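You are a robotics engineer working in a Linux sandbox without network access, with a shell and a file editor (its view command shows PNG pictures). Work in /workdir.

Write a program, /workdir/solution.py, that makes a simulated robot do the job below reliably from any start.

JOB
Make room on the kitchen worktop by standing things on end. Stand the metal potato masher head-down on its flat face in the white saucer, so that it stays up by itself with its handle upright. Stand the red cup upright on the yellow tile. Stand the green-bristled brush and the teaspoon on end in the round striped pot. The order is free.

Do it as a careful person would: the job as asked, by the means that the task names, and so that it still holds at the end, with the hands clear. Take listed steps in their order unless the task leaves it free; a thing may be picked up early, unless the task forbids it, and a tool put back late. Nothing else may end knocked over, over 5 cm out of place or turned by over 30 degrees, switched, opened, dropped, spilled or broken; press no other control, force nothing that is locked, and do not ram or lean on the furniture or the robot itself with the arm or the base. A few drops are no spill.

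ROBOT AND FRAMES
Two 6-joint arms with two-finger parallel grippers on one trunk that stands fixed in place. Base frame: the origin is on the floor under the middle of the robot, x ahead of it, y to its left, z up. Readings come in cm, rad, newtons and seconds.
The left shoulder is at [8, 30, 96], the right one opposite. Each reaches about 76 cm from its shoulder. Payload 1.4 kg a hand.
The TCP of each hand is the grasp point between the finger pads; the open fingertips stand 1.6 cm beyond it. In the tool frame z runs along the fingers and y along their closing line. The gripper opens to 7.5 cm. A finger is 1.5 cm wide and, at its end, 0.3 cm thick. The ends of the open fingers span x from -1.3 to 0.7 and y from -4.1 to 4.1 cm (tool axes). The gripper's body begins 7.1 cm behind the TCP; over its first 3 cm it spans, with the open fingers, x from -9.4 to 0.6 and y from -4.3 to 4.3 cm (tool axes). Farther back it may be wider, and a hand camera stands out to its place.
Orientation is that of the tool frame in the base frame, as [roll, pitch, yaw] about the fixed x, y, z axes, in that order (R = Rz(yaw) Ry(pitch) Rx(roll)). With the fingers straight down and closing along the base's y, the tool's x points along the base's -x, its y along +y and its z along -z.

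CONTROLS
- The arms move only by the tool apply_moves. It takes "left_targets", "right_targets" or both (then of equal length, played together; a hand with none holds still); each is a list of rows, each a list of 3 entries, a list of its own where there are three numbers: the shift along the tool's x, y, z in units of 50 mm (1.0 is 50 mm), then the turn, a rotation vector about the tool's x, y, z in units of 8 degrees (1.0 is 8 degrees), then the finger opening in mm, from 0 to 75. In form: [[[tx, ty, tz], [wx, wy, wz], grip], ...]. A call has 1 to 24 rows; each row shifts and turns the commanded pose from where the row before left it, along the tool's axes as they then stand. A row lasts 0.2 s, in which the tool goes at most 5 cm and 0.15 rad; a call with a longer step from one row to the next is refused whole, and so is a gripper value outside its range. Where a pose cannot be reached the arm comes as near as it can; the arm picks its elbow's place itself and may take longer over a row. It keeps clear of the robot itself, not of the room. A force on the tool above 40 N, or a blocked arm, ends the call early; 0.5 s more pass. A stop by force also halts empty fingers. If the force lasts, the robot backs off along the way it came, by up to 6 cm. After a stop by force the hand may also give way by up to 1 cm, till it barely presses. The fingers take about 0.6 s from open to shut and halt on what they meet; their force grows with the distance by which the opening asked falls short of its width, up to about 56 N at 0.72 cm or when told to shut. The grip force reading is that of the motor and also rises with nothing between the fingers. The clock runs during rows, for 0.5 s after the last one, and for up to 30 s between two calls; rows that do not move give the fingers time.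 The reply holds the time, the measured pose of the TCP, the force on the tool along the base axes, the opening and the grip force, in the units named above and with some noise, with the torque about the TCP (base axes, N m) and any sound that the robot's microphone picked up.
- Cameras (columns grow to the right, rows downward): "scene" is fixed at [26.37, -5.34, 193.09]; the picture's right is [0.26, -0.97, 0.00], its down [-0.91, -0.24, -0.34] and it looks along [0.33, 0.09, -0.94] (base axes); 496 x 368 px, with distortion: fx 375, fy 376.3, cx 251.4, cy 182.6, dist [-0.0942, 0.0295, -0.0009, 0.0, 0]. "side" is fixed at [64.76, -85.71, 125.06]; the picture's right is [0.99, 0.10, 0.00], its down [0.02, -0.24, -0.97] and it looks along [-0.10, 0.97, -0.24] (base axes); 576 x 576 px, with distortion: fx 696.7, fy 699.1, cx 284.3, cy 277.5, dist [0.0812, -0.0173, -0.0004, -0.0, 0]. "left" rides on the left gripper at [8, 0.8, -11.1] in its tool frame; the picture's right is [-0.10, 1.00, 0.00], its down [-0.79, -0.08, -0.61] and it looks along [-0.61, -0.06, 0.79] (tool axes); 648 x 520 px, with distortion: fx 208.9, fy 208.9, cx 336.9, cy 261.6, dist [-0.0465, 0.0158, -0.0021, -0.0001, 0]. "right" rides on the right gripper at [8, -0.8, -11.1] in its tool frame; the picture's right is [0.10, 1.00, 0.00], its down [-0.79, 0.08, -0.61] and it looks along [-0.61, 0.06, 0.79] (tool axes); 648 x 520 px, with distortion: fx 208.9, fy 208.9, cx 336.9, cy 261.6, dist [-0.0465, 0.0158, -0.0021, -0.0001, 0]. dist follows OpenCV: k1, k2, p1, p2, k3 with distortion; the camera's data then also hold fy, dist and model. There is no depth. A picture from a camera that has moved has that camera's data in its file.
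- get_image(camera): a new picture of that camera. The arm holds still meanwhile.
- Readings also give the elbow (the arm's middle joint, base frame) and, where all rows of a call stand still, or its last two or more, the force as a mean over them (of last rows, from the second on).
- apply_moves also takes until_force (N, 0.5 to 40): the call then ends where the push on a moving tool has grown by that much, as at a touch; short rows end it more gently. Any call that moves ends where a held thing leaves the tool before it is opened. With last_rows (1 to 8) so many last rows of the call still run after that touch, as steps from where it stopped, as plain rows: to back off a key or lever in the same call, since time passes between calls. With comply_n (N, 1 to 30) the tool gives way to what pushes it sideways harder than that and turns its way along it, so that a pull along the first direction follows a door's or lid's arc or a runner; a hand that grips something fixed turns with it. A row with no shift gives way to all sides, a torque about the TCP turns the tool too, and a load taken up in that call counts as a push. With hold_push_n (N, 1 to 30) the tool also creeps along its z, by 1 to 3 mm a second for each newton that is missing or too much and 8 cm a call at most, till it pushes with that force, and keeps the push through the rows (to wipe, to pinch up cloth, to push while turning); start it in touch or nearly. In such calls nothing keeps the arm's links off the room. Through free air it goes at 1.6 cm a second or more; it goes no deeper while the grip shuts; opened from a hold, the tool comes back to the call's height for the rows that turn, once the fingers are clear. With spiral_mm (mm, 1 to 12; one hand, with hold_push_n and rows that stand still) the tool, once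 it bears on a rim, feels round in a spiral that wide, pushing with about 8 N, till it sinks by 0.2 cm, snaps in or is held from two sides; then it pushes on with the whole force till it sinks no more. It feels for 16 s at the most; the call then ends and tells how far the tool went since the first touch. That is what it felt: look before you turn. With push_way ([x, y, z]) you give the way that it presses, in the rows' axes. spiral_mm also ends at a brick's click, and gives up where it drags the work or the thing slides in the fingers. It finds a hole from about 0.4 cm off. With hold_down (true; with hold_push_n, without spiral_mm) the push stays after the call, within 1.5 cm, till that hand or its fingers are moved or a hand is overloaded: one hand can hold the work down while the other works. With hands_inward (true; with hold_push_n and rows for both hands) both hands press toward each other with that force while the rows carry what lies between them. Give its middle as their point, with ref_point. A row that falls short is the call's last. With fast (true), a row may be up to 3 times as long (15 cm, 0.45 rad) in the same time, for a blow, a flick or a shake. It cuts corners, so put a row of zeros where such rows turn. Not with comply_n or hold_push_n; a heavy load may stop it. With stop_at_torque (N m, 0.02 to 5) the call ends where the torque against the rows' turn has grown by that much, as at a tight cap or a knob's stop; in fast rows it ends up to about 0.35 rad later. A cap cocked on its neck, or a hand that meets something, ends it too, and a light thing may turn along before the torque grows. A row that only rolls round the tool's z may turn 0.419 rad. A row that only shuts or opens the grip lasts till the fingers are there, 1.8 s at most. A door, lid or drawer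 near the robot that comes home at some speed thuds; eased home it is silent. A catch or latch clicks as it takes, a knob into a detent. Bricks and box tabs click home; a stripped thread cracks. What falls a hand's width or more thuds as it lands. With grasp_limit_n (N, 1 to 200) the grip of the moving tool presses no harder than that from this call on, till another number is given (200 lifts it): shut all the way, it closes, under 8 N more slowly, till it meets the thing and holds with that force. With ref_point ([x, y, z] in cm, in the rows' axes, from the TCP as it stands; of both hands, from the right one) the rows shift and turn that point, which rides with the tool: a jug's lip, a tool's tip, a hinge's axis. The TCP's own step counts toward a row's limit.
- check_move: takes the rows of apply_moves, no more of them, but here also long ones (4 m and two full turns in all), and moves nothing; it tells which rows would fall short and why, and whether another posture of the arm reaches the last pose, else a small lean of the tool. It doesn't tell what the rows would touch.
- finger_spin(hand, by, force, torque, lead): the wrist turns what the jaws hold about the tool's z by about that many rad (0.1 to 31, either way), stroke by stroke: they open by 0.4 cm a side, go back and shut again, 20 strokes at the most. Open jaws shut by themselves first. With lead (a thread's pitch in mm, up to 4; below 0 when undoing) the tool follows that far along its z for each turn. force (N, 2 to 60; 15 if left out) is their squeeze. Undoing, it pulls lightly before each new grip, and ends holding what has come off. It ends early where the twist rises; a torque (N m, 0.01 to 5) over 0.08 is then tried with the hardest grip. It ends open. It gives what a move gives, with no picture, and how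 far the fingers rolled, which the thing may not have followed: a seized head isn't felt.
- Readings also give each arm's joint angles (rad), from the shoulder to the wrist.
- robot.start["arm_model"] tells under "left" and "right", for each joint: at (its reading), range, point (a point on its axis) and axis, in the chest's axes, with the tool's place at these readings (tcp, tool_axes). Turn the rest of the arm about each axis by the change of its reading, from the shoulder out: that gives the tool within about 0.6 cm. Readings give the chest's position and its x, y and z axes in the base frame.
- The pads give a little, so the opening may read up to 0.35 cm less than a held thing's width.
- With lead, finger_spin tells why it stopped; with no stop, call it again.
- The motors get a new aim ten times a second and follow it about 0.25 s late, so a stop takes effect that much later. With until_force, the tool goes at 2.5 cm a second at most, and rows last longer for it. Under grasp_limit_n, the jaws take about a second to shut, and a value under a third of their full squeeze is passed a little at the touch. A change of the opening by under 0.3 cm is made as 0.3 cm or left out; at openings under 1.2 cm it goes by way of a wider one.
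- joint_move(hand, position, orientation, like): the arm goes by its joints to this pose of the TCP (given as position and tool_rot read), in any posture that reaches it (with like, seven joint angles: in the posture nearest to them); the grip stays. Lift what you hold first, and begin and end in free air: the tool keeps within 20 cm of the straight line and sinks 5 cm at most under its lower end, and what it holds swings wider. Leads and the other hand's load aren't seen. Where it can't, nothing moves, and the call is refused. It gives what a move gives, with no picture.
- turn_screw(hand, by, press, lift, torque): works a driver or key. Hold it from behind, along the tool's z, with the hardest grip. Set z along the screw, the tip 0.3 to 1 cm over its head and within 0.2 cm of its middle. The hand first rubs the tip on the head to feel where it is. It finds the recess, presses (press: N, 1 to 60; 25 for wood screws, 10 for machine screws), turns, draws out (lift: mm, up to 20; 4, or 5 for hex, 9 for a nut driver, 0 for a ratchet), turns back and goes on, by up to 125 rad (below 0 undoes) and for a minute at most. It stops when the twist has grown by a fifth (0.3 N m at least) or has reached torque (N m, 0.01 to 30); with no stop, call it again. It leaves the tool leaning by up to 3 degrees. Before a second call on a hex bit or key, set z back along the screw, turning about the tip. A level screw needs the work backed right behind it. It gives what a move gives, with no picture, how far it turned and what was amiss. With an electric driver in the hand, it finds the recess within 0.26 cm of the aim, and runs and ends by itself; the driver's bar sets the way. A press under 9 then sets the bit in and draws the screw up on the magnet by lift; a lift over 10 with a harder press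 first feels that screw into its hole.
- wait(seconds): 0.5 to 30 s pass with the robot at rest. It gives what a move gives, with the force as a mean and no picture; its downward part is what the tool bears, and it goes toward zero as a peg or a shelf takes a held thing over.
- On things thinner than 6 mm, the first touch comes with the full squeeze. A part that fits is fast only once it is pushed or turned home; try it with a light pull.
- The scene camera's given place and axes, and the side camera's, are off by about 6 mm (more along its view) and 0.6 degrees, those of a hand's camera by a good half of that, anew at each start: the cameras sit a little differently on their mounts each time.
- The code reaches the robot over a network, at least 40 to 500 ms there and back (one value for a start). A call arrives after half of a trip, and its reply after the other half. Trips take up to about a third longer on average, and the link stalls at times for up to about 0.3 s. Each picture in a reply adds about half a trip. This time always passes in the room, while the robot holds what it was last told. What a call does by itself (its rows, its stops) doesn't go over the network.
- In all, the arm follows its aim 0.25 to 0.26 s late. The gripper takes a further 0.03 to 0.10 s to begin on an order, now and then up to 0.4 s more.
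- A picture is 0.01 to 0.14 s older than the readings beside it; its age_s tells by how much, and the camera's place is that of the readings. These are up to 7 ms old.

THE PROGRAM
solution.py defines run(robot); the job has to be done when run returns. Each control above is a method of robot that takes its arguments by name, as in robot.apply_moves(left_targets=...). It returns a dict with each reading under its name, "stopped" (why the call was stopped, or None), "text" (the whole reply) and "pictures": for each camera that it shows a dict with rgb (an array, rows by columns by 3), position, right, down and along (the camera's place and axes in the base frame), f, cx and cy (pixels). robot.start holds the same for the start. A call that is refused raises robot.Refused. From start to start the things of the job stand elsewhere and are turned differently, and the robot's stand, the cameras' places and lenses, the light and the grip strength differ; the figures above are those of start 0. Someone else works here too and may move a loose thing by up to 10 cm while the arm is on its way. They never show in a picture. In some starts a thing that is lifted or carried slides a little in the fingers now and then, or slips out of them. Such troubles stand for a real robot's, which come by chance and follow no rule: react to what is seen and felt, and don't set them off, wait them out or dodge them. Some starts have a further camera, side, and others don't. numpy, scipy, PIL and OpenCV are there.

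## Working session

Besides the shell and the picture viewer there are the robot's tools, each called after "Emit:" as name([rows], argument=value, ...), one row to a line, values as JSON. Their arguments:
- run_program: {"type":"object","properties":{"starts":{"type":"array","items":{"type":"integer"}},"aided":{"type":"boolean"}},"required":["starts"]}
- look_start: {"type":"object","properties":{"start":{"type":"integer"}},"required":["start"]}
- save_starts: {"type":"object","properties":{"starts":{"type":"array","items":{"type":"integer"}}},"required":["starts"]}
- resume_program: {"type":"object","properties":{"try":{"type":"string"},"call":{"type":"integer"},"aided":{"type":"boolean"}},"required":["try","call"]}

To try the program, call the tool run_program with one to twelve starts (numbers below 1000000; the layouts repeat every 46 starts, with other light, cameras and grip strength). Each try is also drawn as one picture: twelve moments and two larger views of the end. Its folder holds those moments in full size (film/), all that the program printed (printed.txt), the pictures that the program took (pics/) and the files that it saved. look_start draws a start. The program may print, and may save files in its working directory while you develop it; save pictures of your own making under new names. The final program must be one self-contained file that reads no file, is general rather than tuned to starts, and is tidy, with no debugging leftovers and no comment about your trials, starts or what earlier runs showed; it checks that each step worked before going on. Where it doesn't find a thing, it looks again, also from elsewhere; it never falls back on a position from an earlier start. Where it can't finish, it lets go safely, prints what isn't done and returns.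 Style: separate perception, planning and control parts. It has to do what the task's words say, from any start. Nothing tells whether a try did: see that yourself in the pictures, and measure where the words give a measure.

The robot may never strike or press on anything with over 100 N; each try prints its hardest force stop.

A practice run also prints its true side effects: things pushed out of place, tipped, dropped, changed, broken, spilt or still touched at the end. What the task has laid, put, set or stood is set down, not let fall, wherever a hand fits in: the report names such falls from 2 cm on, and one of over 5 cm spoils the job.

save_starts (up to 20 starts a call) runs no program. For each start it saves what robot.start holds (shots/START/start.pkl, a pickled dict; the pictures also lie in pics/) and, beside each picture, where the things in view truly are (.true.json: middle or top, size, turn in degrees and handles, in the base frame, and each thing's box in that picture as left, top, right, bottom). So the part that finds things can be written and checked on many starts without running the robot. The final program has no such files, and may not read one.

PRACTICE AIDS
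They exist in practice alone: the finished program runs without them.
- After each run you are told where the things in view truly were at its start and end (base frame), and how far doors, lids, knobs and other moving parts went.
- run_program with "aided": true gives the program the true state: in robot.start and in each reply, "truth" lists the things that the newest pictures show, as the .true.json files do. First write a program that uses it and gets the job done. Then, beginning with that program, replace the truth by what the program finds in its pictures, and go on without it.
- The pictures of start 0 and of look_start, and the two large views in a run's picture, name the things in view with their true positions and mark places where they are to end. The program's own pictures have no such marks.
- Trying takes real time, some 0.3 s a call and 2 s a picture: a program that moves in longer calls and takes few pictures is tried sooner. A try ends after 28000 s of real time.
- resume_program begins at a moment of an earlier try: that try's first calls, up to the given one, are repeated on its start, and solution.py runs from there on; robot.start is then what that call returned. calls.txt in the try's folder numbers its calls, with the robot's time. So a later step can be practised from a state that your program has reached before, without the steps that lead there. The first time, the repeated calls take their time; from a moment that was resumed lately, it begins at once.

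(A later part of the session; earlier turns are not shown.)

View /workdir/view/gv.png

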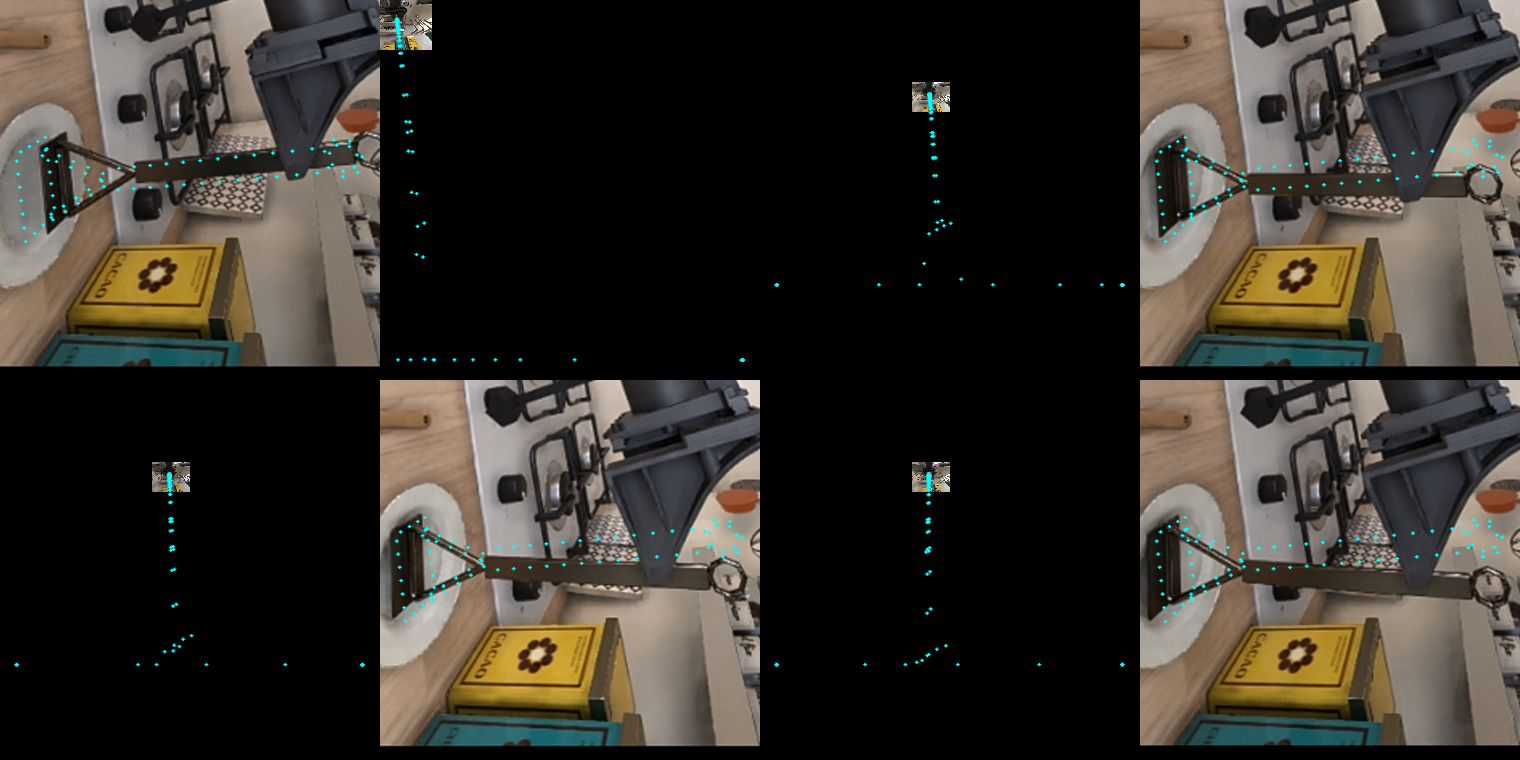

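```bash
cd /workdir; ls; wc -l src/*.py; cat dev/build.sh
```

```text
dev
pics
runs
shots
solution.py
src
src_009
src_011
start0
view
    27 src/p0_header.py
   186 src/p1_geometry.py
   253 src/p2_shapes.py
   124 src/p3_views.py
   190 src/p4_calib.py
   204 src/p5_fit.py
   346 src/p6_world.py
   453 src/p7_plan.py
   321 src/p8_control.py
   156 src/p9_job.py
  2260 total
#!/bin/bash
cd /workdir; cat src/p*.py > dev/sol.py; cat dev/sol.py dev/logger.py $1 > solution.py; python3 -m pyflakes solution.py 2>/dev/null; python3 -c "import ast;ast.parse(open('solution.py').read())"
```

```bash
cd /workdir; cat src/p8*.py
```

```text
# ======================================================================
# Control: moving the arms and the fingers
# ======================================================================

class Motion:
    """Moves the arms, in terms of their joint readings, and works the fingers.

    aim and opening are what is commanded, joints and width what is read. The joints trail
    their command by their friction; sense is the way in which each one last went.
    """

    ROWS, ROW_LIMITS = 24, (4.5, 0.14)
    FRICTION, REVERSAL, MOST_LAG = np.array([3.5, 10, 7, 6, 5, 4.5]) / 1000, 0.006, 0.06

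    def __init__(self, robot):
        self.robot = robot
        self.arms = {hand: Arm(hand) for hand in HANDS}
        self.joints, self.width = {}, {}
        self.aim = self._read(robot.start)
        self.opening = {hand: 7.5 for hand in HANDS}
        self.sense = {hand: np.zeros(6) for hand in HANDS}

    def _read(self, reply):
        poses = {}
        for hand in HANDS:
            poses[hand] = shift(reply[hand + "_position"])
            poses[hand][:3, :3] = Rotation.from_euler("xyz", reply[hand + "_tool_rot"]).as_matrix()
            self.joints[hand] = self.arms[hand].joints(poses[hand])
            self.width[hand] = reply[hand + "_grip_width"]
        return poses

    def _play(self, hand, poses, openings):
        """One call, with a row for each pose."""
        steps = unscrew(inverse(np.concatenate([[self.aim[hand]], poses[:-1]])) @ poses)
        rows = [[(step[:3] / 5).tolist(), (step[3:] / (8 * DEG)).tolist(), 10 * float(opening)]
                for step, opening in zip(steps, np.broadcast_to(openings, len(steps)))]
        try:
            reply = self.robot.apply_moves(**{hand + "_targets": rows})
        except self.robot.Refused as refusal:
            raise Setback(f"a move was refused: {refusal}") from refusal
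        read = self._read(reply)
        note("move", hand, poses[-1], rows[-1][2], reply)
        self.opening[hand] = rows[-1][2] / 10
        self.aim[hand] = read[hand] if reply["stopped"] else poses[-1]
        if reply["stopped"]:
            self.sense[hand] = np.zeros(6)
            raise Setback(f"the {hand} arm was stopped: {reply['stopped']}")

    def _commands(self, hand, path):
        """What to command so that the joints follow a dense path from where they are."""
        arm, senses = self.arms[hand], [self.sense[hand]]
        for step in np.diff([self.joints[hand], *path], axis=0):
            senses.append(np.clip(senses[-1] + step / self.REVERSAL, -1, 1))
        self.sense[hand] = senses[-1]
        aimed = arm.joints(self.aim[hand])
        lag = np.clip(aimed - self.joints[hand], -self.MOST_LAG, self.MOST_LAG)
        commands = path + lag + self.FRICTION * (np.array(senses[1:]) - senses[0])
        return arm.within_limits(np.array([aimed, *commands]))

    def follow(self, hand, path, pace):
        """Go along a dense path of postures, easing in and out."""
        commands = self._commands(hand, path)
        poses = self.arms[hand].tool(commands)
        steps = np.linalg.norm(unscrew(inverse(poses[:-1]) @ poses[1:]).reshape(-1, 2, 3), axis=2)
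        marks = np.r_[0, np.cumsum(np.max(steps / self.ROW_LIMITS, axis=1) / pace + 1e-6)]
        calls = int(marks[-1] // (self.ROWS - 3)) + 1
        rows = np.arange(int(marks[-1] / calls) + 3)
        shares = np.cumsum(np.minimum(3, 1 + np.minimum(rows, rows[::-1])))
        for call in range(calls):
            at = marks[-1] * (call + shares / shares[-1]) / calls
            postures = np.stack([np.interp(at, marks, joint) for joint in commands.T], 1)
            self._play(hand, self.arms[hand].tool(postures), self.opening[hand])

    def travel(self, hand, corners, pace=1.0):
        """Go straight in joint space from corner to corner."""
        for corner in corners:
            self.follow(hand, np.linspace(self.joints[hand], corner, 41)[1:], pace)

    def miss(self, hand, q):
        return offset(*self.arms[hand].tool([q, self.joints[hand]]))

    def rests_at(self, hand, q):
        """Whether an arm, found at these joint readings, has stood still since its last ones."""
        still = self.miss(hand, q) < 0.35
        if not still:
            self.joints[hand] = q
        return still

    def holds_something(self, hand):
        return self.opening[hand] == 0 and self.width[hand] > 0.05

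    def _fingers(self, hand, openings):
        self._play(hand, np.tile(self.aim[hand], (len(openings), 1, 1)), openings)

    def grip(self, hand):
        """Close in slowly, then squeeze."""
        self._fingers(hand, [*np.arange(self.opening[hand], 0.9, -0.5)[1:], 0, 0])

    def release(self, hand, opening):
        """Ease the squeeze, then open slowly."""
        first = min(max(self.width[hand], 0.9) + 0.3, opening)
        self._fingers(hand, [*np.arange(first, opening - 0.3, 0.6), opening, opening])


class Handler:
    """Picks things up and sets them down, watching as it goes."""

    PACE_WITH_LOAD, PACE_NEAR = 0.6, 0.25
    CLOSE, BLOCKED = 0.25, 1.3
    ASIDE, PARTED, MOST_LEAN = 4.0, 5.0, 5 * DEG

    def __init__(self, motion, eyes):
        self.motion, self.eyes, self.world = motion, eyes, eyes.world
        self.rests = {hand: arm.joints(tool_pose([30, 47 * arm.side, 113], 35 * DEG * arm.side, 45 * DEG))
                      for hand, arm in motion.arms.items()}

    def arm(self, hand):
        return self.eyes.calibration.arms[hand]

    def go(self, hand, q):
        """Travel along a free route. An empty hand opens on the way."""
        space = Space(self.eyes, hand)
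        if not space.load:
            self.motion.opening[hand] = 7.5
        route = space.route(self.motion.joints[hand], q, self.motion.width[hand] if space.load else 7.5)
        if route is None:
            raise Setback(f"no free way for the {hand} arm")
        self.motion.travel(hand, route, self.PACE_WITH_LOAD if space.load else 1.0)

    def rest(self, hand):
        if self.motion.miss(hand, self.rests[hand]) > 3:
            self.go(hand, self.rests[hand])

    def glide(self, hand, goal, corrections=0):
        """Move the tool straight to a pose; gives how far it stays off."""
        start = self.eyes.tool(hand)
        shares = np.linspace(0, 1, 21)[1:, None]
        path = self.arm(hand).joints(start @ screw(shares * unscrew(inverse(start) @ goal)))
        if offset(start, goal) > self.CLOSE:
            self.motion.follow(hand, path, self.PACE_NEAR)
        for _ in range(corrections):
            if self.CLOSE < self.motion.miss(hand, path[-1]) < 2 * self.BLOCKED:
                self.motion.follow(hand, path[-1:], self.PACE_NEAR)
        return offset(self.eyes.tool(hand), goal)

    def reach(self, hand, goal, corrections=1):
        if self.glide(hand, goal, corrections) > self.BLOCKED:
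            raise Setback(f"the {hand} hand does not get to where it should")

    def watch(self, hand, points, direction, screens=(), keep_off=None, unlike=()):
        """Bring a hand's camera to where it sees the points; false if there is no way."""
        space = Space(self.eyes, hand, keep_off)
        for q in space.viewpoints(points, direction, screens, unlike)[:4]:
            with contextlib.suppress(Setback):
                self.go(hand, q)
                return True
        return False

    def _sight(self, thing, planned, cameras):
        """Look at a thing that is about to be gripped."""
        self.eyes.look(cameras, thing)
        if thing.lost or thing.moved(planned) > 1.2:
            raise Setback(f"the {thing.name} is not where it was")

    def pick(self, hand, thing, hold):
        planned, opening = thing.pose, spread_for(hold.width)
        self.rest(opposite(hand))
        self.go(hand, self.arm(hand).joints(planned @ hold.tools @ shift(0, 0, -APPROACH)))
        self._sight(thing, planned, [hand, "scene"])
        self.motion.opening[hand] = opening
        try:
            self.reach(hand, thing.pose @ hold.tools @ shift(0, 0, -2.5))
            self._sight(thing, planned, [hand])
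            self.reach(hand, thing.pose @ hold.tools, 2)
            self.motion.grip(hand)
            note("gripped", thing.name, hand, self.motion.width[hand], self.eyes.tool(hand), inverse(hold.seated))
            if not self.motion.holds_something(hand) or self.motion.width[hand] > opening - 0.4:
                raise Setback(f"the fingers did not close on the {thing.name}")
        except Setback:
            thing.misses += [hold.tools] * (not thing.lost)
            thing.lose()
            self.back_off(hand, opening)
            raise
        along, _, deeper = origin(inverse(self.eyes.tool(hand)) @ thing.pose @ hold.tools)
        thing.hand, thing.grasp = hand, shift(along, 0, deeper) @ inverse(hold.seated)
        self.glide(hand, shift(LIFT * UP) @ self.eyes.tool(hand), 1)

    def back_off(self, hand, opening):
        """Open the fingers and draw them back along themselves."""
        self.motion.release(hand, opening)
        self.glide(hand, self.eyes.tool(hand) @ shift(0, 0, -RETREAT))

    def placement(self, thing, place):
        """The tool pose with which to set the held thing down, or None."""
        hand, other = thing.hand, opposite(thing.hand)
        seated = inverse(thing.grasp)[None]
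        hold = Hold(seated, seated, np.array([self.motion.width[hand]]), np.zeros(1), np.zeros(1))
        rest = Body.centres(self.arm(other).links(self.rests[other]), 7.5)
        tools = best_placements(Space(self.eyes, hand, rest), thing, place, hold,
                                self.motion.joints[hand])[1]
        return tools[0] if len(tools) else None

    def _watch_placing(self, thing, down, heights):
        """Bring the free hand's camera to see a placing from the side, the foot above all.

        Gives its picture of the background, taken with the thing drawn back.
        """
        hand, other = thing.hand, opposite(thing.hand)
        path = np.array([shift(height * UP) @ down for height in (*heights, 0)])
        back = path @ shift(0, 0, -RETREAT)
        balls = Body.centres(self.arm(hand).links(self.arm(hand).joints(np.r_[path, back])), 3.0)
        points = apply(path @ thing.grasp, thing.shape.hull[:10]).reshape(-1, 3)
        points = np.r_[points[self.world.above_rim(points)],
                       ring(3.5, 0, 10)[0] + thing.foot(path[0] @ thing.grasp)]
        side = unit(np.cross(down[:3, 2], UP) + 0.01 * Y)
        side *= np.sign(side @ (self.arm(other).base - origin(down)))
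        self.watch(other, points, side + 0.5 * UP, self.world.screens(thing), balls.reshape(-1, 3))
        self.glide(hand, path[0] @ shift(0, 0, -self.ASIDE))
        backdrop = self.eyes.picture(other)
        self.glide(hand, path[0])
        return backdrop

    def _check_placing(self, thing, place, cameras, backdrop):
        """Look at a held thing and at its base."""
        hand = thing.hand
        if not self.motion.holds_something(hand):
            raise Setback(f"the {thing.name} is no longer in the hand")
        views = self.eyes.look(cameras, place.base)
        if backdrop:
            self.world.follow_grasp(thing, views[:2], backdrop, self.eyes.tool(hand), self.motion.width[hand])
        if place.base and place.base.lost:
            raise Setback(f"the {place.base.name} is not where it was")

    def _line_up(self, thing, place, down):
        """Bring a held thing down stop by stop over its place; gives the tool's pose for the end."""
        hand = thing.hand
        stance = shift(-place.centre) @ down @ thing.grasp
        aim, cameras, backdrop = down, [hand], None
        if thing is not self.world.cup:
            cameras, backdrop = [opposite(hand), hand], self._watch_placing(thing, down, place.stops)
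        for n, height in enumerate(place.stops):
            if n:
                self.reach(hand, shift(height * UP) @ aim)
            self._check_placing(thing, place, cameras + ["scene"] * (n == 0), backdrop)
            aim = shift(place.centre) @ stance @ inverse(thing.grasp)
            if offset(aim, down) > 2.2:
                raise Setback(f"the {thing.name} or its place has shifted")
            self.reach(hand, shift(height * UP) @ aim, 1 + (n == 0))
        return aim

    def put(self, thing, place, down):
        """Carry a thing to a place and set it down there, with the tool at about the pose down."""
        hand = thing.hand
        hover = shift(place.stops[0] * UP) @ down
        if offset(self.eyes.tool(hand), hover) > 5:
            self.rest(opposite(hand))
        self.go(hand, self.arm(hand).joints(hover))
        try:
            aim = shift(-place.press * UP) @ self._line_up(thing, place, down)
            if place.base is self.world.pot:
                self._sink(thing, aim, place.stops[-1])
            else:
                self.glide(hand, aim)
        except Setback:
            if self.motion.holds_something(hand):
                tool = self.eyes.tool(hand)
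                self.glide(hand, shift(max(hover[2, 3] - tool[2, 3], 0) * UP) @ tool)
            raise
        if place.base is self.world.saucer:
            self._balance(thing, aim)
        self.let_go(thing)

    def _sink(self, thing, down, height):
        """Lower a thing from a height to the pot's floor.

        Where it lands on what is in there, it is swung about the mouth and tried beside that.
        """
        hand, space = thing.hand, Space(self.eyes, thing.hand)
        mouth = self.world.pot.pose @ shift(self.world.POT_RIM * UP)
        tilts = np.r_[[0 * UP], ring(12 * DEG, 0, 6)[0][[1, 4, 0, 3, 2, 5]], [0 * UP]]
        for tilt, slack in zip(tilts, np.linspace(1.2, 2.6, len(tilts))):
            swing = mouth @ screw(np.r_[0, 0, 0, tilt]) @ inverse(mouth)
            above, below = swing @ shift(height * UP) @ down, swing @ down
            q = self.arm(hand).joints(np.array([above, below]))
            if tilt.any() and space.clearance(q, self.motion.width[hand]).min() < 0:
                continue
            self.glide(hand, above)
            self.glide(hand, below, 1)
            note("sink", self.eyes.tool(hand)[2, 3] - below[2, 3])
            if self.eyes.tool(hand)[2, 3] - below[2, 3] < slack:
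                return
            self.glide(hand, above)
        raise Setback(f"the {thing.name} does not go down into the pot")

    def _balance(self, thing, down):
        """Part the fingers to see if a thing stands by itself.

        One that leans has its foot on the saucer's slope, and is moved the way that it leans.
        """
        hand = thing.hand
        for _ in range(3):
            self.motion.release(hand, self.PARTED)
            lean = self.world.lean(thing, self.eyes.look([hand, opposite(hand)]))
            note("lean", lean)
            if np.linalg.norm(lean) < self.MOST_LEAN:
                return
            self.motion.grip(hand)
            if not self.motion.holds_something(hand):
                raise Setback(f"the {thing.name} has tipped over")
            down = shift(0.6 * unit(lean)) @ down
            self.glide(hand, shift(LIFT * UP) @ down, 1)
            self.glide(hand, down)

    def let_go(self, thing):
        hand = thing.hand
        thing.pose = self.eyes.tool(hand) @ thing.grasp
        note("release", thing.name, thing.pose)
        self.world.set_down(thing)
        self.back_off(hand, spread_for(max(self.motion.width[hand], 0.7)))
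```

```bash
cd /workdir; cat src/p9*.py; cat src/p6*.py
```

```text
# ======================================================================
# The job
# ======================================================================

class Job:
    """Surveys the worktop, then stands each thing in its place until all are seen there."""

    ATTEMPTS, SEARCHES = 14, 8
    # For each look of the survey: the middle of a patch of worktop, and the way to the camera.
    SURVEY = (((60, 15), (-1, 1, 1)), ((45, 15), (-0.3, 0, 1)), ((65, -5), (-1, 0, 0.5)),
              ((50, 0), (-1, -0.5, 1)), ((75, 10), (-1, 0, 0.3)))

    def __init__(self, robot):
        self.motion = Motion(robot)
        self.eyes = Eyes(robot, self.motion)
        self.world = self.eyes.world
        self.handler = Handler(self.motion, self.eyes)
        self.planner = Planner(self.eyes, self.handler.rests)
        self.things = [self.world.masher, self.world.cup, self.world.spoon, self.world.brush]
        self.visited = {hand: [] for hand in HANDS}
        self.attempts, self.searches = collections.Counter(), collections.Counter()
        self.random = np.random.default_rng(0)

    def view_from(self, hand, centre, direction):
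        """Take a hand to a new viewpoint on a patch of the worktop."""
        patch = ring(12, WORKTOP, 8)[0] + [*centre, 0]
        if self.handler.watch(hand, patch, direction, unlike=self.visited[hand]):
            self.visited[hand].append(self.motion.joints[hand])

    def survey(self):
        for hand, arm in self.motion.arms.items():
            raised = tool_pose([29, 30 * arm.side, max(100, self.motion.aim[hand][2, 3])], 0, 0)
            self.motion.travel(hand, [arm.joints(raised), self.handler.rests[hand]])
        self.eyes.picture("scene")
        for hand, arm in self.motion.arms.items():
            mirror = np.array([1, arm.side, 1])
            self.eyes.picture(hand)
            for centre, direction in self.SURVEY:
                self.view_from(hand, centre * mirror[:2], direction * mirror)
                self.eyes.picture(hand)
            self.handler.rest(hand)
        self.eyes.calibrate()

    def seek(self, thing):
        """Look for a lost thing from more and more places."""
        while thing.lost:
            self.searches[thing] += 1
            if self.searches[thing] > self.SEARCHES:
                raise Setback(f"the {thing.name} is not to be found")
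            centre = self.random.uniform((45, -25), (70, 25))
            if thing.pose is not None and self.searches[thing] % 3:
                centre = thing.pose[:2, 3]
            free = [hand for hand in HANDS if not any(held.hand == hand for held in self.things)]
            hand = free[int(centre[1] + self.random.normal(0, 10) < 0) % len(free)]
            self.view_from(hand, centre, UP + self.random.normal(size=3) / 2)
            self.eyes.look([hand], thing)
            self.handler.rest(hand)
            if thing.lost:
                self.eyes.look(["scene"], thing)
        self.searches[thing] = 0

    def take(self, thing):
        """Pick a thing up; gives the place that the grip was chosen for."""
        plans = self.planner.plans(thing, may_detour=self.attempts[thing] < self.ATTEMPTS - 3)
        if not plans:
            self.attempts[thing] += 2
            raise Setback(f"no way to take the {thing.name}")
        plan = plans[0]
        note("plan", thing.name, plan.hand, plan.hold, plan.place.base is not None)
        self.handler.pick(plan.hand, thing, plan.hold)
        return plan.place

    def put(self, thing, *places):
        """Set a held thing down at the first of the places that it can get to."""
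        for place in places:
            down = self.handler.placement(thing, place)
            if down is not None:
                return self.handler.put(thing, place, down)
        raise Setback(f"the {thing.name} can't be set down as it sits in the hand")

    def move(self, thing):
        """Take a thing to its berth, or to a layby from which it can get there."""
        goal = berth(self.world, thing)
        for needed in (self.world.hob, goal.base, thing):
            self.seek(needed)
        if self.world.in_place(thing):
            return
        place = goal if thing.hand else self.take(thing)
        hand = thing.hand
        self.put(thing, place, self.planner.anywhere(thing))
        self.eyes.look([hand, opposite(hand), "scene"], thing, goal.base)

    def recover(self):
        """After a setback: see to a hand that has lost its load, clear the view and look anew."""
        for thing in self.things:
            if thing.hand and not self.motion.holds_something(thing.hand):
                hand = thing.hand
                with contextlib.suppress(Setback):
                    self.handler.let_go(thing)
                if not thing.stowed:
                    thing.lose()
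                self.eyes.look([hand, "scene"], thing)
        if not any(thing.hand for thing in self.things):
            self.park()

    def park(self):
        for hand in HANDS:
            with contextlib.suppress(Setback):
                self.handler.rest(hand)
        self.eyes.look(["scene"])

    def give_up(self, thing):
        """Get rid of a held thing safely."""
        for _ in range(3):
            if thing.hand:
                try:
                    self.put(thing, self.planner.anywhere(thing))
                except Setback:
                    self.recover()
        if thing.hand:
            tool = self.eyes.tool(thing.hand)
            height = thing.foot(tool @ thing.grasp)[2] - WORKTOP
            with contextlib.suppress(Setback):
                self.handler.glide(thing.hand, shift(-height * UP) @ tool)
            with contextlib.suppress(Setback):
                self.handler.let_go(thing)

    def due(self):
        """The things that are still to be moved, a held one first."""
        things = [thing for thing in self.things if not self.world.in_place(thing)
                  and self.attempts[thing] < self.ATTEMPTS and self.searches[thing] <= self.SEARCHES]
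        return sorted(things, key=lambda thing: not thing.hand)

    def run(self):
        self.survey()
        while self.due():
            thing = self.due()[0]
            self.attempts[thing] += 1
            try:
                self.move(thing)
            except Setback as setback:
                print(f"Setback: {setback}.")
                note("setback", str(setback))
                self.recover()
            if thing not in self.due():
                self.give_up(thing)
            if not self.due():
                self.park()
        undone = [thing.name for thing in self.things if not self.world.in_place(thing)]
        print("Not done: " + ", ".join(undone) if undone else "All four things stand in their places.")


def run(robot):
    Job(robot).run()


# ======================================================================
# Perception: what is where
# ======================================================================

@dataclass(eq=False)
class Thing:
    """A shape with what is believed of it.

    play is the turn that a coarse search may be off by. pose is where it was last seen, with
    what support, and views are pictures taken since it last moved. While a hand holds it,
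    grasp is its pose in that hand's tool frame. misses are holds on it that came to nothing.
    """
    shape: Shape
    play: float = 0.0
    pose: np.ndarray = None
    support: float = 0.0
    lost: bool = True
    stowed: bool = False
    views: list = field(default_factory=list)
    hand: str = None
    grasp: np.ndarray = None
    misses: list = field(default_factory=list)

    @property
    def name(self):
        return self.shape.name

    def points(self, pose=None):
        return apply(self.pose if pose is None else pose, self.shape.hull)

    def foot(self, pose=None):
        """Its lowest point."""
        return min(self.points(pose), key=lambda point: point[2])

    def moved(self, pose):
        """How far it would stick out of where it is, at another pose."""
        return self.shape.distance(apply(inverse(self.pose), self.points(pose))).max()

    def lose(self):
        """Its pose is no longer to be trusted, though still the best guess."""
        self.lost, self.views = True, []

    def nearest_rest(self):
        return self.shape.rests[np.argmax(self.shape.rests[:, 2, :3] @ self.pose[2, :3])]


class World:
    """Keeps track of the things."""

    AREA = ((28, -48), (85, 48))
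    # Where things can lie, from the hob's front knob: up to its edge, the sink and the tins.
    BARE = ((-14.5, -71), (33, -4.8))
    TILE_TOP, SAUCER_FLOOR, POT_FLOOR, POT_RIM = 1.2, 0.45, 0.6, 11.9
    GUESSES, NEARBY = 40000, 13
    FOUND, LOST, TWO_VIEWS = 0.18, 0.06, 1.6

    def __init__(self):
        self.hob = Thing(hob_shape(), 1 * DEG)
        self.pot = Thing(pot_shape())
        self.saucer = Thing(saucer_shape())
        self.tile = Thing(tile_shape(), 8 * DEG)
        self.masher = Thing(masher_shape(), 20 * DEG)
        self.cup = Thing(cup_shape(), 25 * DEG)
        self.brush = Thing(brush_shape(), 8 * DEG)
        self.spoon = Thing(spoon_shape(), 4 * DEG)
        self.loose = [self.pot, self.saucer, self.tile, self.masher, self.cup, self.brush, self.spoon]
        self.random = np.random.default_rng(0)

    def standing(self):
        return [thing for thing in self.loose if thing.pose is not None and not thing.hand]

    def bare(self):
        """Two corners of the free part of the worktop."""
        return np.array(self.BARE) + self.hob.pose[:2, 3]

    def screens(self, *seen):
        """Balls that stand for the bulky things, other than those that are to be seen."""
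        return [(apply(thing.pose, height * UP), radius)
                for thing, height, radius in ((self.pot, 5.9, 6.5), (self.cup, 3, 3.9))
                if not (thing.lost or thing in seen)]

    def _fit(self, thing, views):
        return Fit([Sight(view, thing.shape, screens=self.screens(thing)) for view in views])

    def _settle(self, thing, fit):
        """The believed pose, moved a little along the worktop to fit."""
        pivot = shift(origin(thing.pose))
        return fit.refine(pivot, inverse(pivot) @ thing.pose, np.r_[0.2, 0.2, 0, 0, 0, thing.play / 4])

    def _height(self, thing, places):
        """Height of what a thing would rest on at some places."""
        height = np.full(len(places), WORKTOP)
        for base, radius, top in ((self.tile, 5, self.TILE_TOP), (self.saucer, 3, self.SAUCER_FLOOR)):
            if base.pose is not None and thing in (self.cup, self.masher):
                height += top * (np.linalg.norm(places - base.pose[:2, 3], axis=1) < radius)
        return height

    def _others(self, thing):
        return [other for other in self.standing() if not (other.lost or other is thing)]

    def _elbow_room(self, thing, poses):
        """How far most of a thing would be from the others, and from the worktop's edge."""
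        points = apply(poses, thing.shape.hull)
        gaps = [other.shape.distance(apply(inverse(other.pose), points)) for other in self._others(thing)]
        return np.median(gaps + [points[..., 0] - self.bare()[0, 0]], -1).min(0)

    def _guesses(self, thing, views, radius):
        """Pivots and resting poses for a thing, within a radius of where it was."""
        low, high = self.AREA if self.hob.lost else self.bare()
        rests = thing.shape.rests if thing.pose is not None else thing.shape.rests[:1]
        if thing is self.spoon:
            mosaic = Mosaic(views, low + (1.2, 0), high, [other.points() for other in self._others(thing)])
            pivots, scores = mosaic.matches(thing.shape, 30)
            scores *= np.clip(self._elbow_room(thing, pivots) / 3, 0, 1) ** 0.5
            if thing.pose is not None:
                scores *= apart(pivots, thing.pose) < radius
            note("mosaic", pivots[np.argsort(-scores)[:3]], np.sort(scores)[::-1][:3])
            pivots = pivots[scores > max(0.3, 0.85 * scores.max())]
        else:
            places = self.random.uniform(low, high, (self.GUESSES * len(rests), 2))
            if thing.pose is not None:
                places = places[np.linalg.norm(places - thing.pose[:2, 3], axis=1) < radius]
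            places = places[:self.GUESSES]
            headings = (thing.play > 2 * DEG) * self.random.uniform(-np.pi, np.pi, len(places))
            pivots = shift(*places.T, self._height(thing, places)) @ turn("z", headings)
        return pivots, rests[np.arange(len(pivots)) % len(rests)]

    def _search(self, thing, views, radius):
        """The likeliest pose of a thing, how much of it is seen and its support; None if too weak."""
        pivots, tails = self._guesses(thing, views, radius)
        if not len(pivots):
            return None
        fit = self._fit(thing, sorted(views, key=lambda view: view.camera in HANDS))
        pose = fit.search(pivots, tails, np.r_[0.7, 0.7, 0, 0, 0, thing.play])
        seen, support = fit.focused(pose, 5).quality(pose)
        note("search", thing.name, pose, seen, support)
        if thing in (self.spoon, self.brush) and self._elbow_room(thing, pose) < 0.8:
            return None
        return (pose, seen, support) if seen > 0.7 and support * np.sqrt(seen) > self.FOUND else None

    def _find(self, thing, fresh):
        """Search for a lost thing, the farther afield the longer it has been missed.

        One view of it gives a place to keep clear of. It takes two to trust that.
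        """
        thing.views = merged(fresh, thing.views)
        found = self._search(thing, thing.views, self.NEARBY + 3 * len(thing.views))
        if found:
            thing.pose, seen, thing.support = found
            if seen > self.TWO_VIEWS:
                thing.lost = thing.stowed = False

    def _follow(self, thing, fresh, closely):
        """Check that a thing is still where it was; if closely, refine that with all its views."""
        fit = self._fit(thing, fresh).focused(thing.pose, 3)
        seen, support = fit.quality(thing.pose)
        if seen < 0.4 or support > self.LOST and not closely:
            return
        pose = self._settle(thing, fit)
        support = fit.quality(pose)[1]
        note("follow", thing.name, pose, seen, support)
        suspect = closely and (support < 0.7 * thing.support or thing is self.spoon)
        rival = suspect and support > self.LOST and self._search(thing, fresh, self.NEARBY)
        if support < self.LOST or rival and rival[2] > 1.4 * support and thing.moved(rival[0]) > 1:
            thing.lose()
        elif closely:
            thing.views = merged(fresh, thing.views)
            thing.pose = self._settle(thing, self._fit(thing, thing.views).focused(thing.pose, 5))
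            note("follow", thing.name, thing.pose, 0, 0)

    def update(self, fresh, wanted):
        """Follow the wanted things closely, and make sure of the others.

        Little shows of what stands in the pot; it is searched for on the worktop around.
        """
        if self.hob.lost:
            self._find(self.hob, fresh)
        for thing in self.loose:
            if thing.hand:
                continue
            if thing.lost and (thing in wanted or thing in (self.pot, self.masher)):
                self._find(thing, fresh)
            elif thing.lost:
                thing.views = merged(fresh, thing.views)
            elif not thing.stowed:
                self._follow(thing, fresh, thing in wanted)
            elif thing in wanted:
                stray = self._search(thing, fresh, 2 * self.NEARBY)
                if stray and stray[1] > self.TWO_VIEWS:
                    thing.lose()

    def above_rim(self, points):
        """Whether points are not hidden in the pot."""
        aside = np.linalg.norm(points[:, :2] - self.pot.pose[:2, 3], axis=1)
        return (aside > 6) | (points[:, 2] > WORKTOP + self.POT_RIM + 0.5)

    def set_down(self, thing):
        """Note that a thing has left the hand, and where that will bring it to rest."""
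        points = thing.points()
        at_rim = points[np.abs(points[:, 2] - WORKTOP - self.POT_RIM).argmin()]
        in_mouth = np.linalg.norm(at_rim[:2] - self.pot.pose[:2, 3]) < 3.3
        upright = abs(thing.pose[2, 0]) > 0.8
        thing.hand, thing.stowed = None, in_mouth and upright and thing in (self.spoon, self.brush)
        if not thing.stowed:
            rest = thing.nearest_rest()
            level = thing.pose @ inverse(rest)
            heading = np.arctan2(level[1, 0], level[0, 0])
            height = self._height(thing, level[None, :2, 3])[0]
            thing.pose = shift(*level[:2, 3], height) @ turn("z", heading) @ rest
        for touched in self.standing():
            if apart(touched.pose, thing.pose) < 6:
                touched.views = []

    def lean(self, thing, views):
        """The level part of the axis of a thing that may have tipped sideways on its foot."""
        poses = thing.pose @ turn("x", np.linspace(-14, 14, 113) * DEG)
        return poses[self._fit(thing, views).score(poses, 2).argmax(), :3, 2] * (1, 1, 0)

    def in_place(self, thing):
        """Whether a thing has been seen to stand where the job wants it."""
        if thing.lost or thing.hand:
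            return False
        if thing in (self.spoon, self.brush):
            return thing.stowed
        base, reach = (self.saucer, 1.5) if thing is self.masher else (self.tile, 2.8)
        if base.lost or thing.pose[2, 2] < 0.99:
            return False
        return np.abs(apply(inverse(base.pose), origin(thing.pose))[:2]).max() < reach

    def _seats(self, thing, width):
        """The grasp as believed, or as it may be if the spoon's flat handle has rolled over."""
        if thing is not self.spoon or (width < 0.35) == (abs(thing.grasp[1, 2]) > 0.7):
            return thing.grasp[None]
        axis = thing.shape.edges[:, 0]
        pivot = shift(axis[np.linalg.norm(apply(thing.grasp, axis) - UP, axis=1).argmin()])
        return thing.grasp @ pivot @ turn("x", np.array([90, -90]) * DEG) @ inverse(pivot)

    def follow_grasp(self, thing, views, backdrop, tool, width):
        """Measure how a held thing sits in the hand.

        It may have slid or turned between the pads, and the brush may be caught askew.
        """
        fit = Fit([Sight(view, thing.shape, tool, self.screens(thing), False,
                         backdrop if view.camera == backdrop.camera else None) for view in views])
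        spread = np.r_[0.25, 0.15, 0.25, np.array([1, 2, 1]) * DEG]
        slid, askew = (2.5, 0.1, 1.5, DEG, 15 * DEG, DEG), (0.5, 0.2, 0.5, 10 * DEG, 5 * DEG, 10 * DEG)
        seats, best = self._seats(thing, width), None
        for scatter in [1.5 * spread, slid] + [askew] * (thing is self.brush):
            guesses = (screw(self.random.normal(size=(3000, 1, 6)) * scatter) @ seats).reshape(-1, 4, 4)
            loose = thing.shape.distance(apply(inverse(guesses), 0.5 * UP))
            rival = fit.best_near(guesses[loose < loose.min() + 1.2], spread)
            if best is None or fit.score(rival, 1.2) > 1.15 * max(fit.score(best, 1.2), 0) + 3:
                best = rival
        seen, support = fit.quality(best)
        note("grasp", thing.name, tool @ best, seen, support, unscrew(best @ inverse(thing.grasp)),
             tool @ thing.grasp, tool @ seats[0], tool @ best, fit.score(seats[0], 1.2), fit.score(best, 1.2))
        if seen > 0.3 and support > self.LOST:
            thing.grasp = best


class Eyes:
    """Takes pictures, calibrates with them and tells the world."""

    def __init__(self, robot, motion):
        self.robot, self.motion = robot, motion
        self.world = World()
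        self.lenses = {hand: View(hand, robot.start["pictures"][hand]) for hand in HANDS}
        self.calibration = Calibration({hand: inverse(motion.aim[hand]) @ self.lenses[hand].given
                                        for hand in HANDS})
        for hand in HANDS:
            self._hide_hand(self.lenses[hand])
        self.woods = {camera: [np.float32([5.15, 0.15, 0.2])] for camera in HANDS + ("scene",)}
        self.postures = {hand: Arm(hand).outlooks() for hand in HANDS}
        self.recent = []

    def balls(self, hand):
        links = self.calibration.arms[hand].links(self.motion.joints[hand])
        return Body.centres(links, self.motion.width[hand])

    def tool(self, hand):
        return self.calibration.arms[hand].tool(self.motion.joints[hand])

    def _hide_hand(self, view):
        camera = inverse(self.calibration.mount(view.camera))
        blocks = Body.blocks(self.motion.width[view.camera])
        view.hidden |= view.shadow(apply(camera, block) for block in blocks)

    def picture(self, camera):
        """A new view; a hand's is taken again if its arm had not come to rest."""
        for _ in range(3):
            reply = self.robot.get_image(camera=camera)
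            view = View(camera, reply["pictures"][camera])
            self.calibration.place(view)
            if camera not in HANDS or self.motion.rests_at(camera, view.joints):
                break
        for hand in HANDS:
            part = Body.LINKS if hand == camera else slice(None)
            view.hide_balls(self.balls(hand)[part], Body.RADII[part] + 0.3)
        if camera in HANDS:
            self._hide_hand(view)
        view.balance(np.median(self.woods[camera], 0))
        self.woods[camera].append(view.wood)
        self.calibration.add(view)
        self.recent.append(view)
        note("picture", camera, view, reply.get("truth"))
        return view

    def _measure_fingertips(self, hand):
        """Tell the calibration where a hand's camera sees the open fingers."""
        view = copy.copy(self.lenses[hand])
        shots = [other.rgb for other in self.calibration.views if other.camera == hand]
        view.rgb = np.mean(shots, 0).astype(np.uint8)
        view.pose, view.hidden = self.calibration.mounts[hand], np.zeros_like(view.hidden)
        fit = Fit([Sight(view, fingers_shape())])
        tip = 1.6 * UP
        pose = fit.refine(np.eye(4), np.eye(4), np.r_[np.full(3, 0.3), np.zeros(3)],
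                          (5, 4, 3, 2, 1.5, 1.2, 1.2), 300)
        note("fingers", hand, pose, *fit.quality(pose))
        if fit.quality(pose)[1] > 2 * World.LOST:
            self.calibration.fingertips[hand] = tip, apply(inverse(view.pose) @ pose, tip)

    def calibrate(self):
        """The first calibration and search, from varied pictures taken with open hands."""
        for hand in HANDS:
            self._measure_fingertips(hand)
        self.calibration.adjust([0.05, 0.03, 0.02, 0.01, 0.006, 0.004, 0.003, 0.003])
        self.world.update(list(self.recent), self.world.loose)

    def look(self, cameras, *wanted):
        """Take pictures and bring the world up to date."""
        while self.recent:
            self.recent.pop().cache = None
        known = len(self.calibration.views)
        fresh = [self.picture(camera) for camera in cameras]
        if len(self.calibration.views) > known:
            self.calibration.adjust([0.006, 0.003])
            for view in fresh:
                self.calibration.place(view)
        for thing in self.world.loose:
            if thing.hand:
                thing.pose = self.tool(thing.hand) @ thing.grasp
        self.world.update(fresh, wanted)
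        self.recent += [view for thing in self.world.loose for view in thing.views]
        return fresh
```

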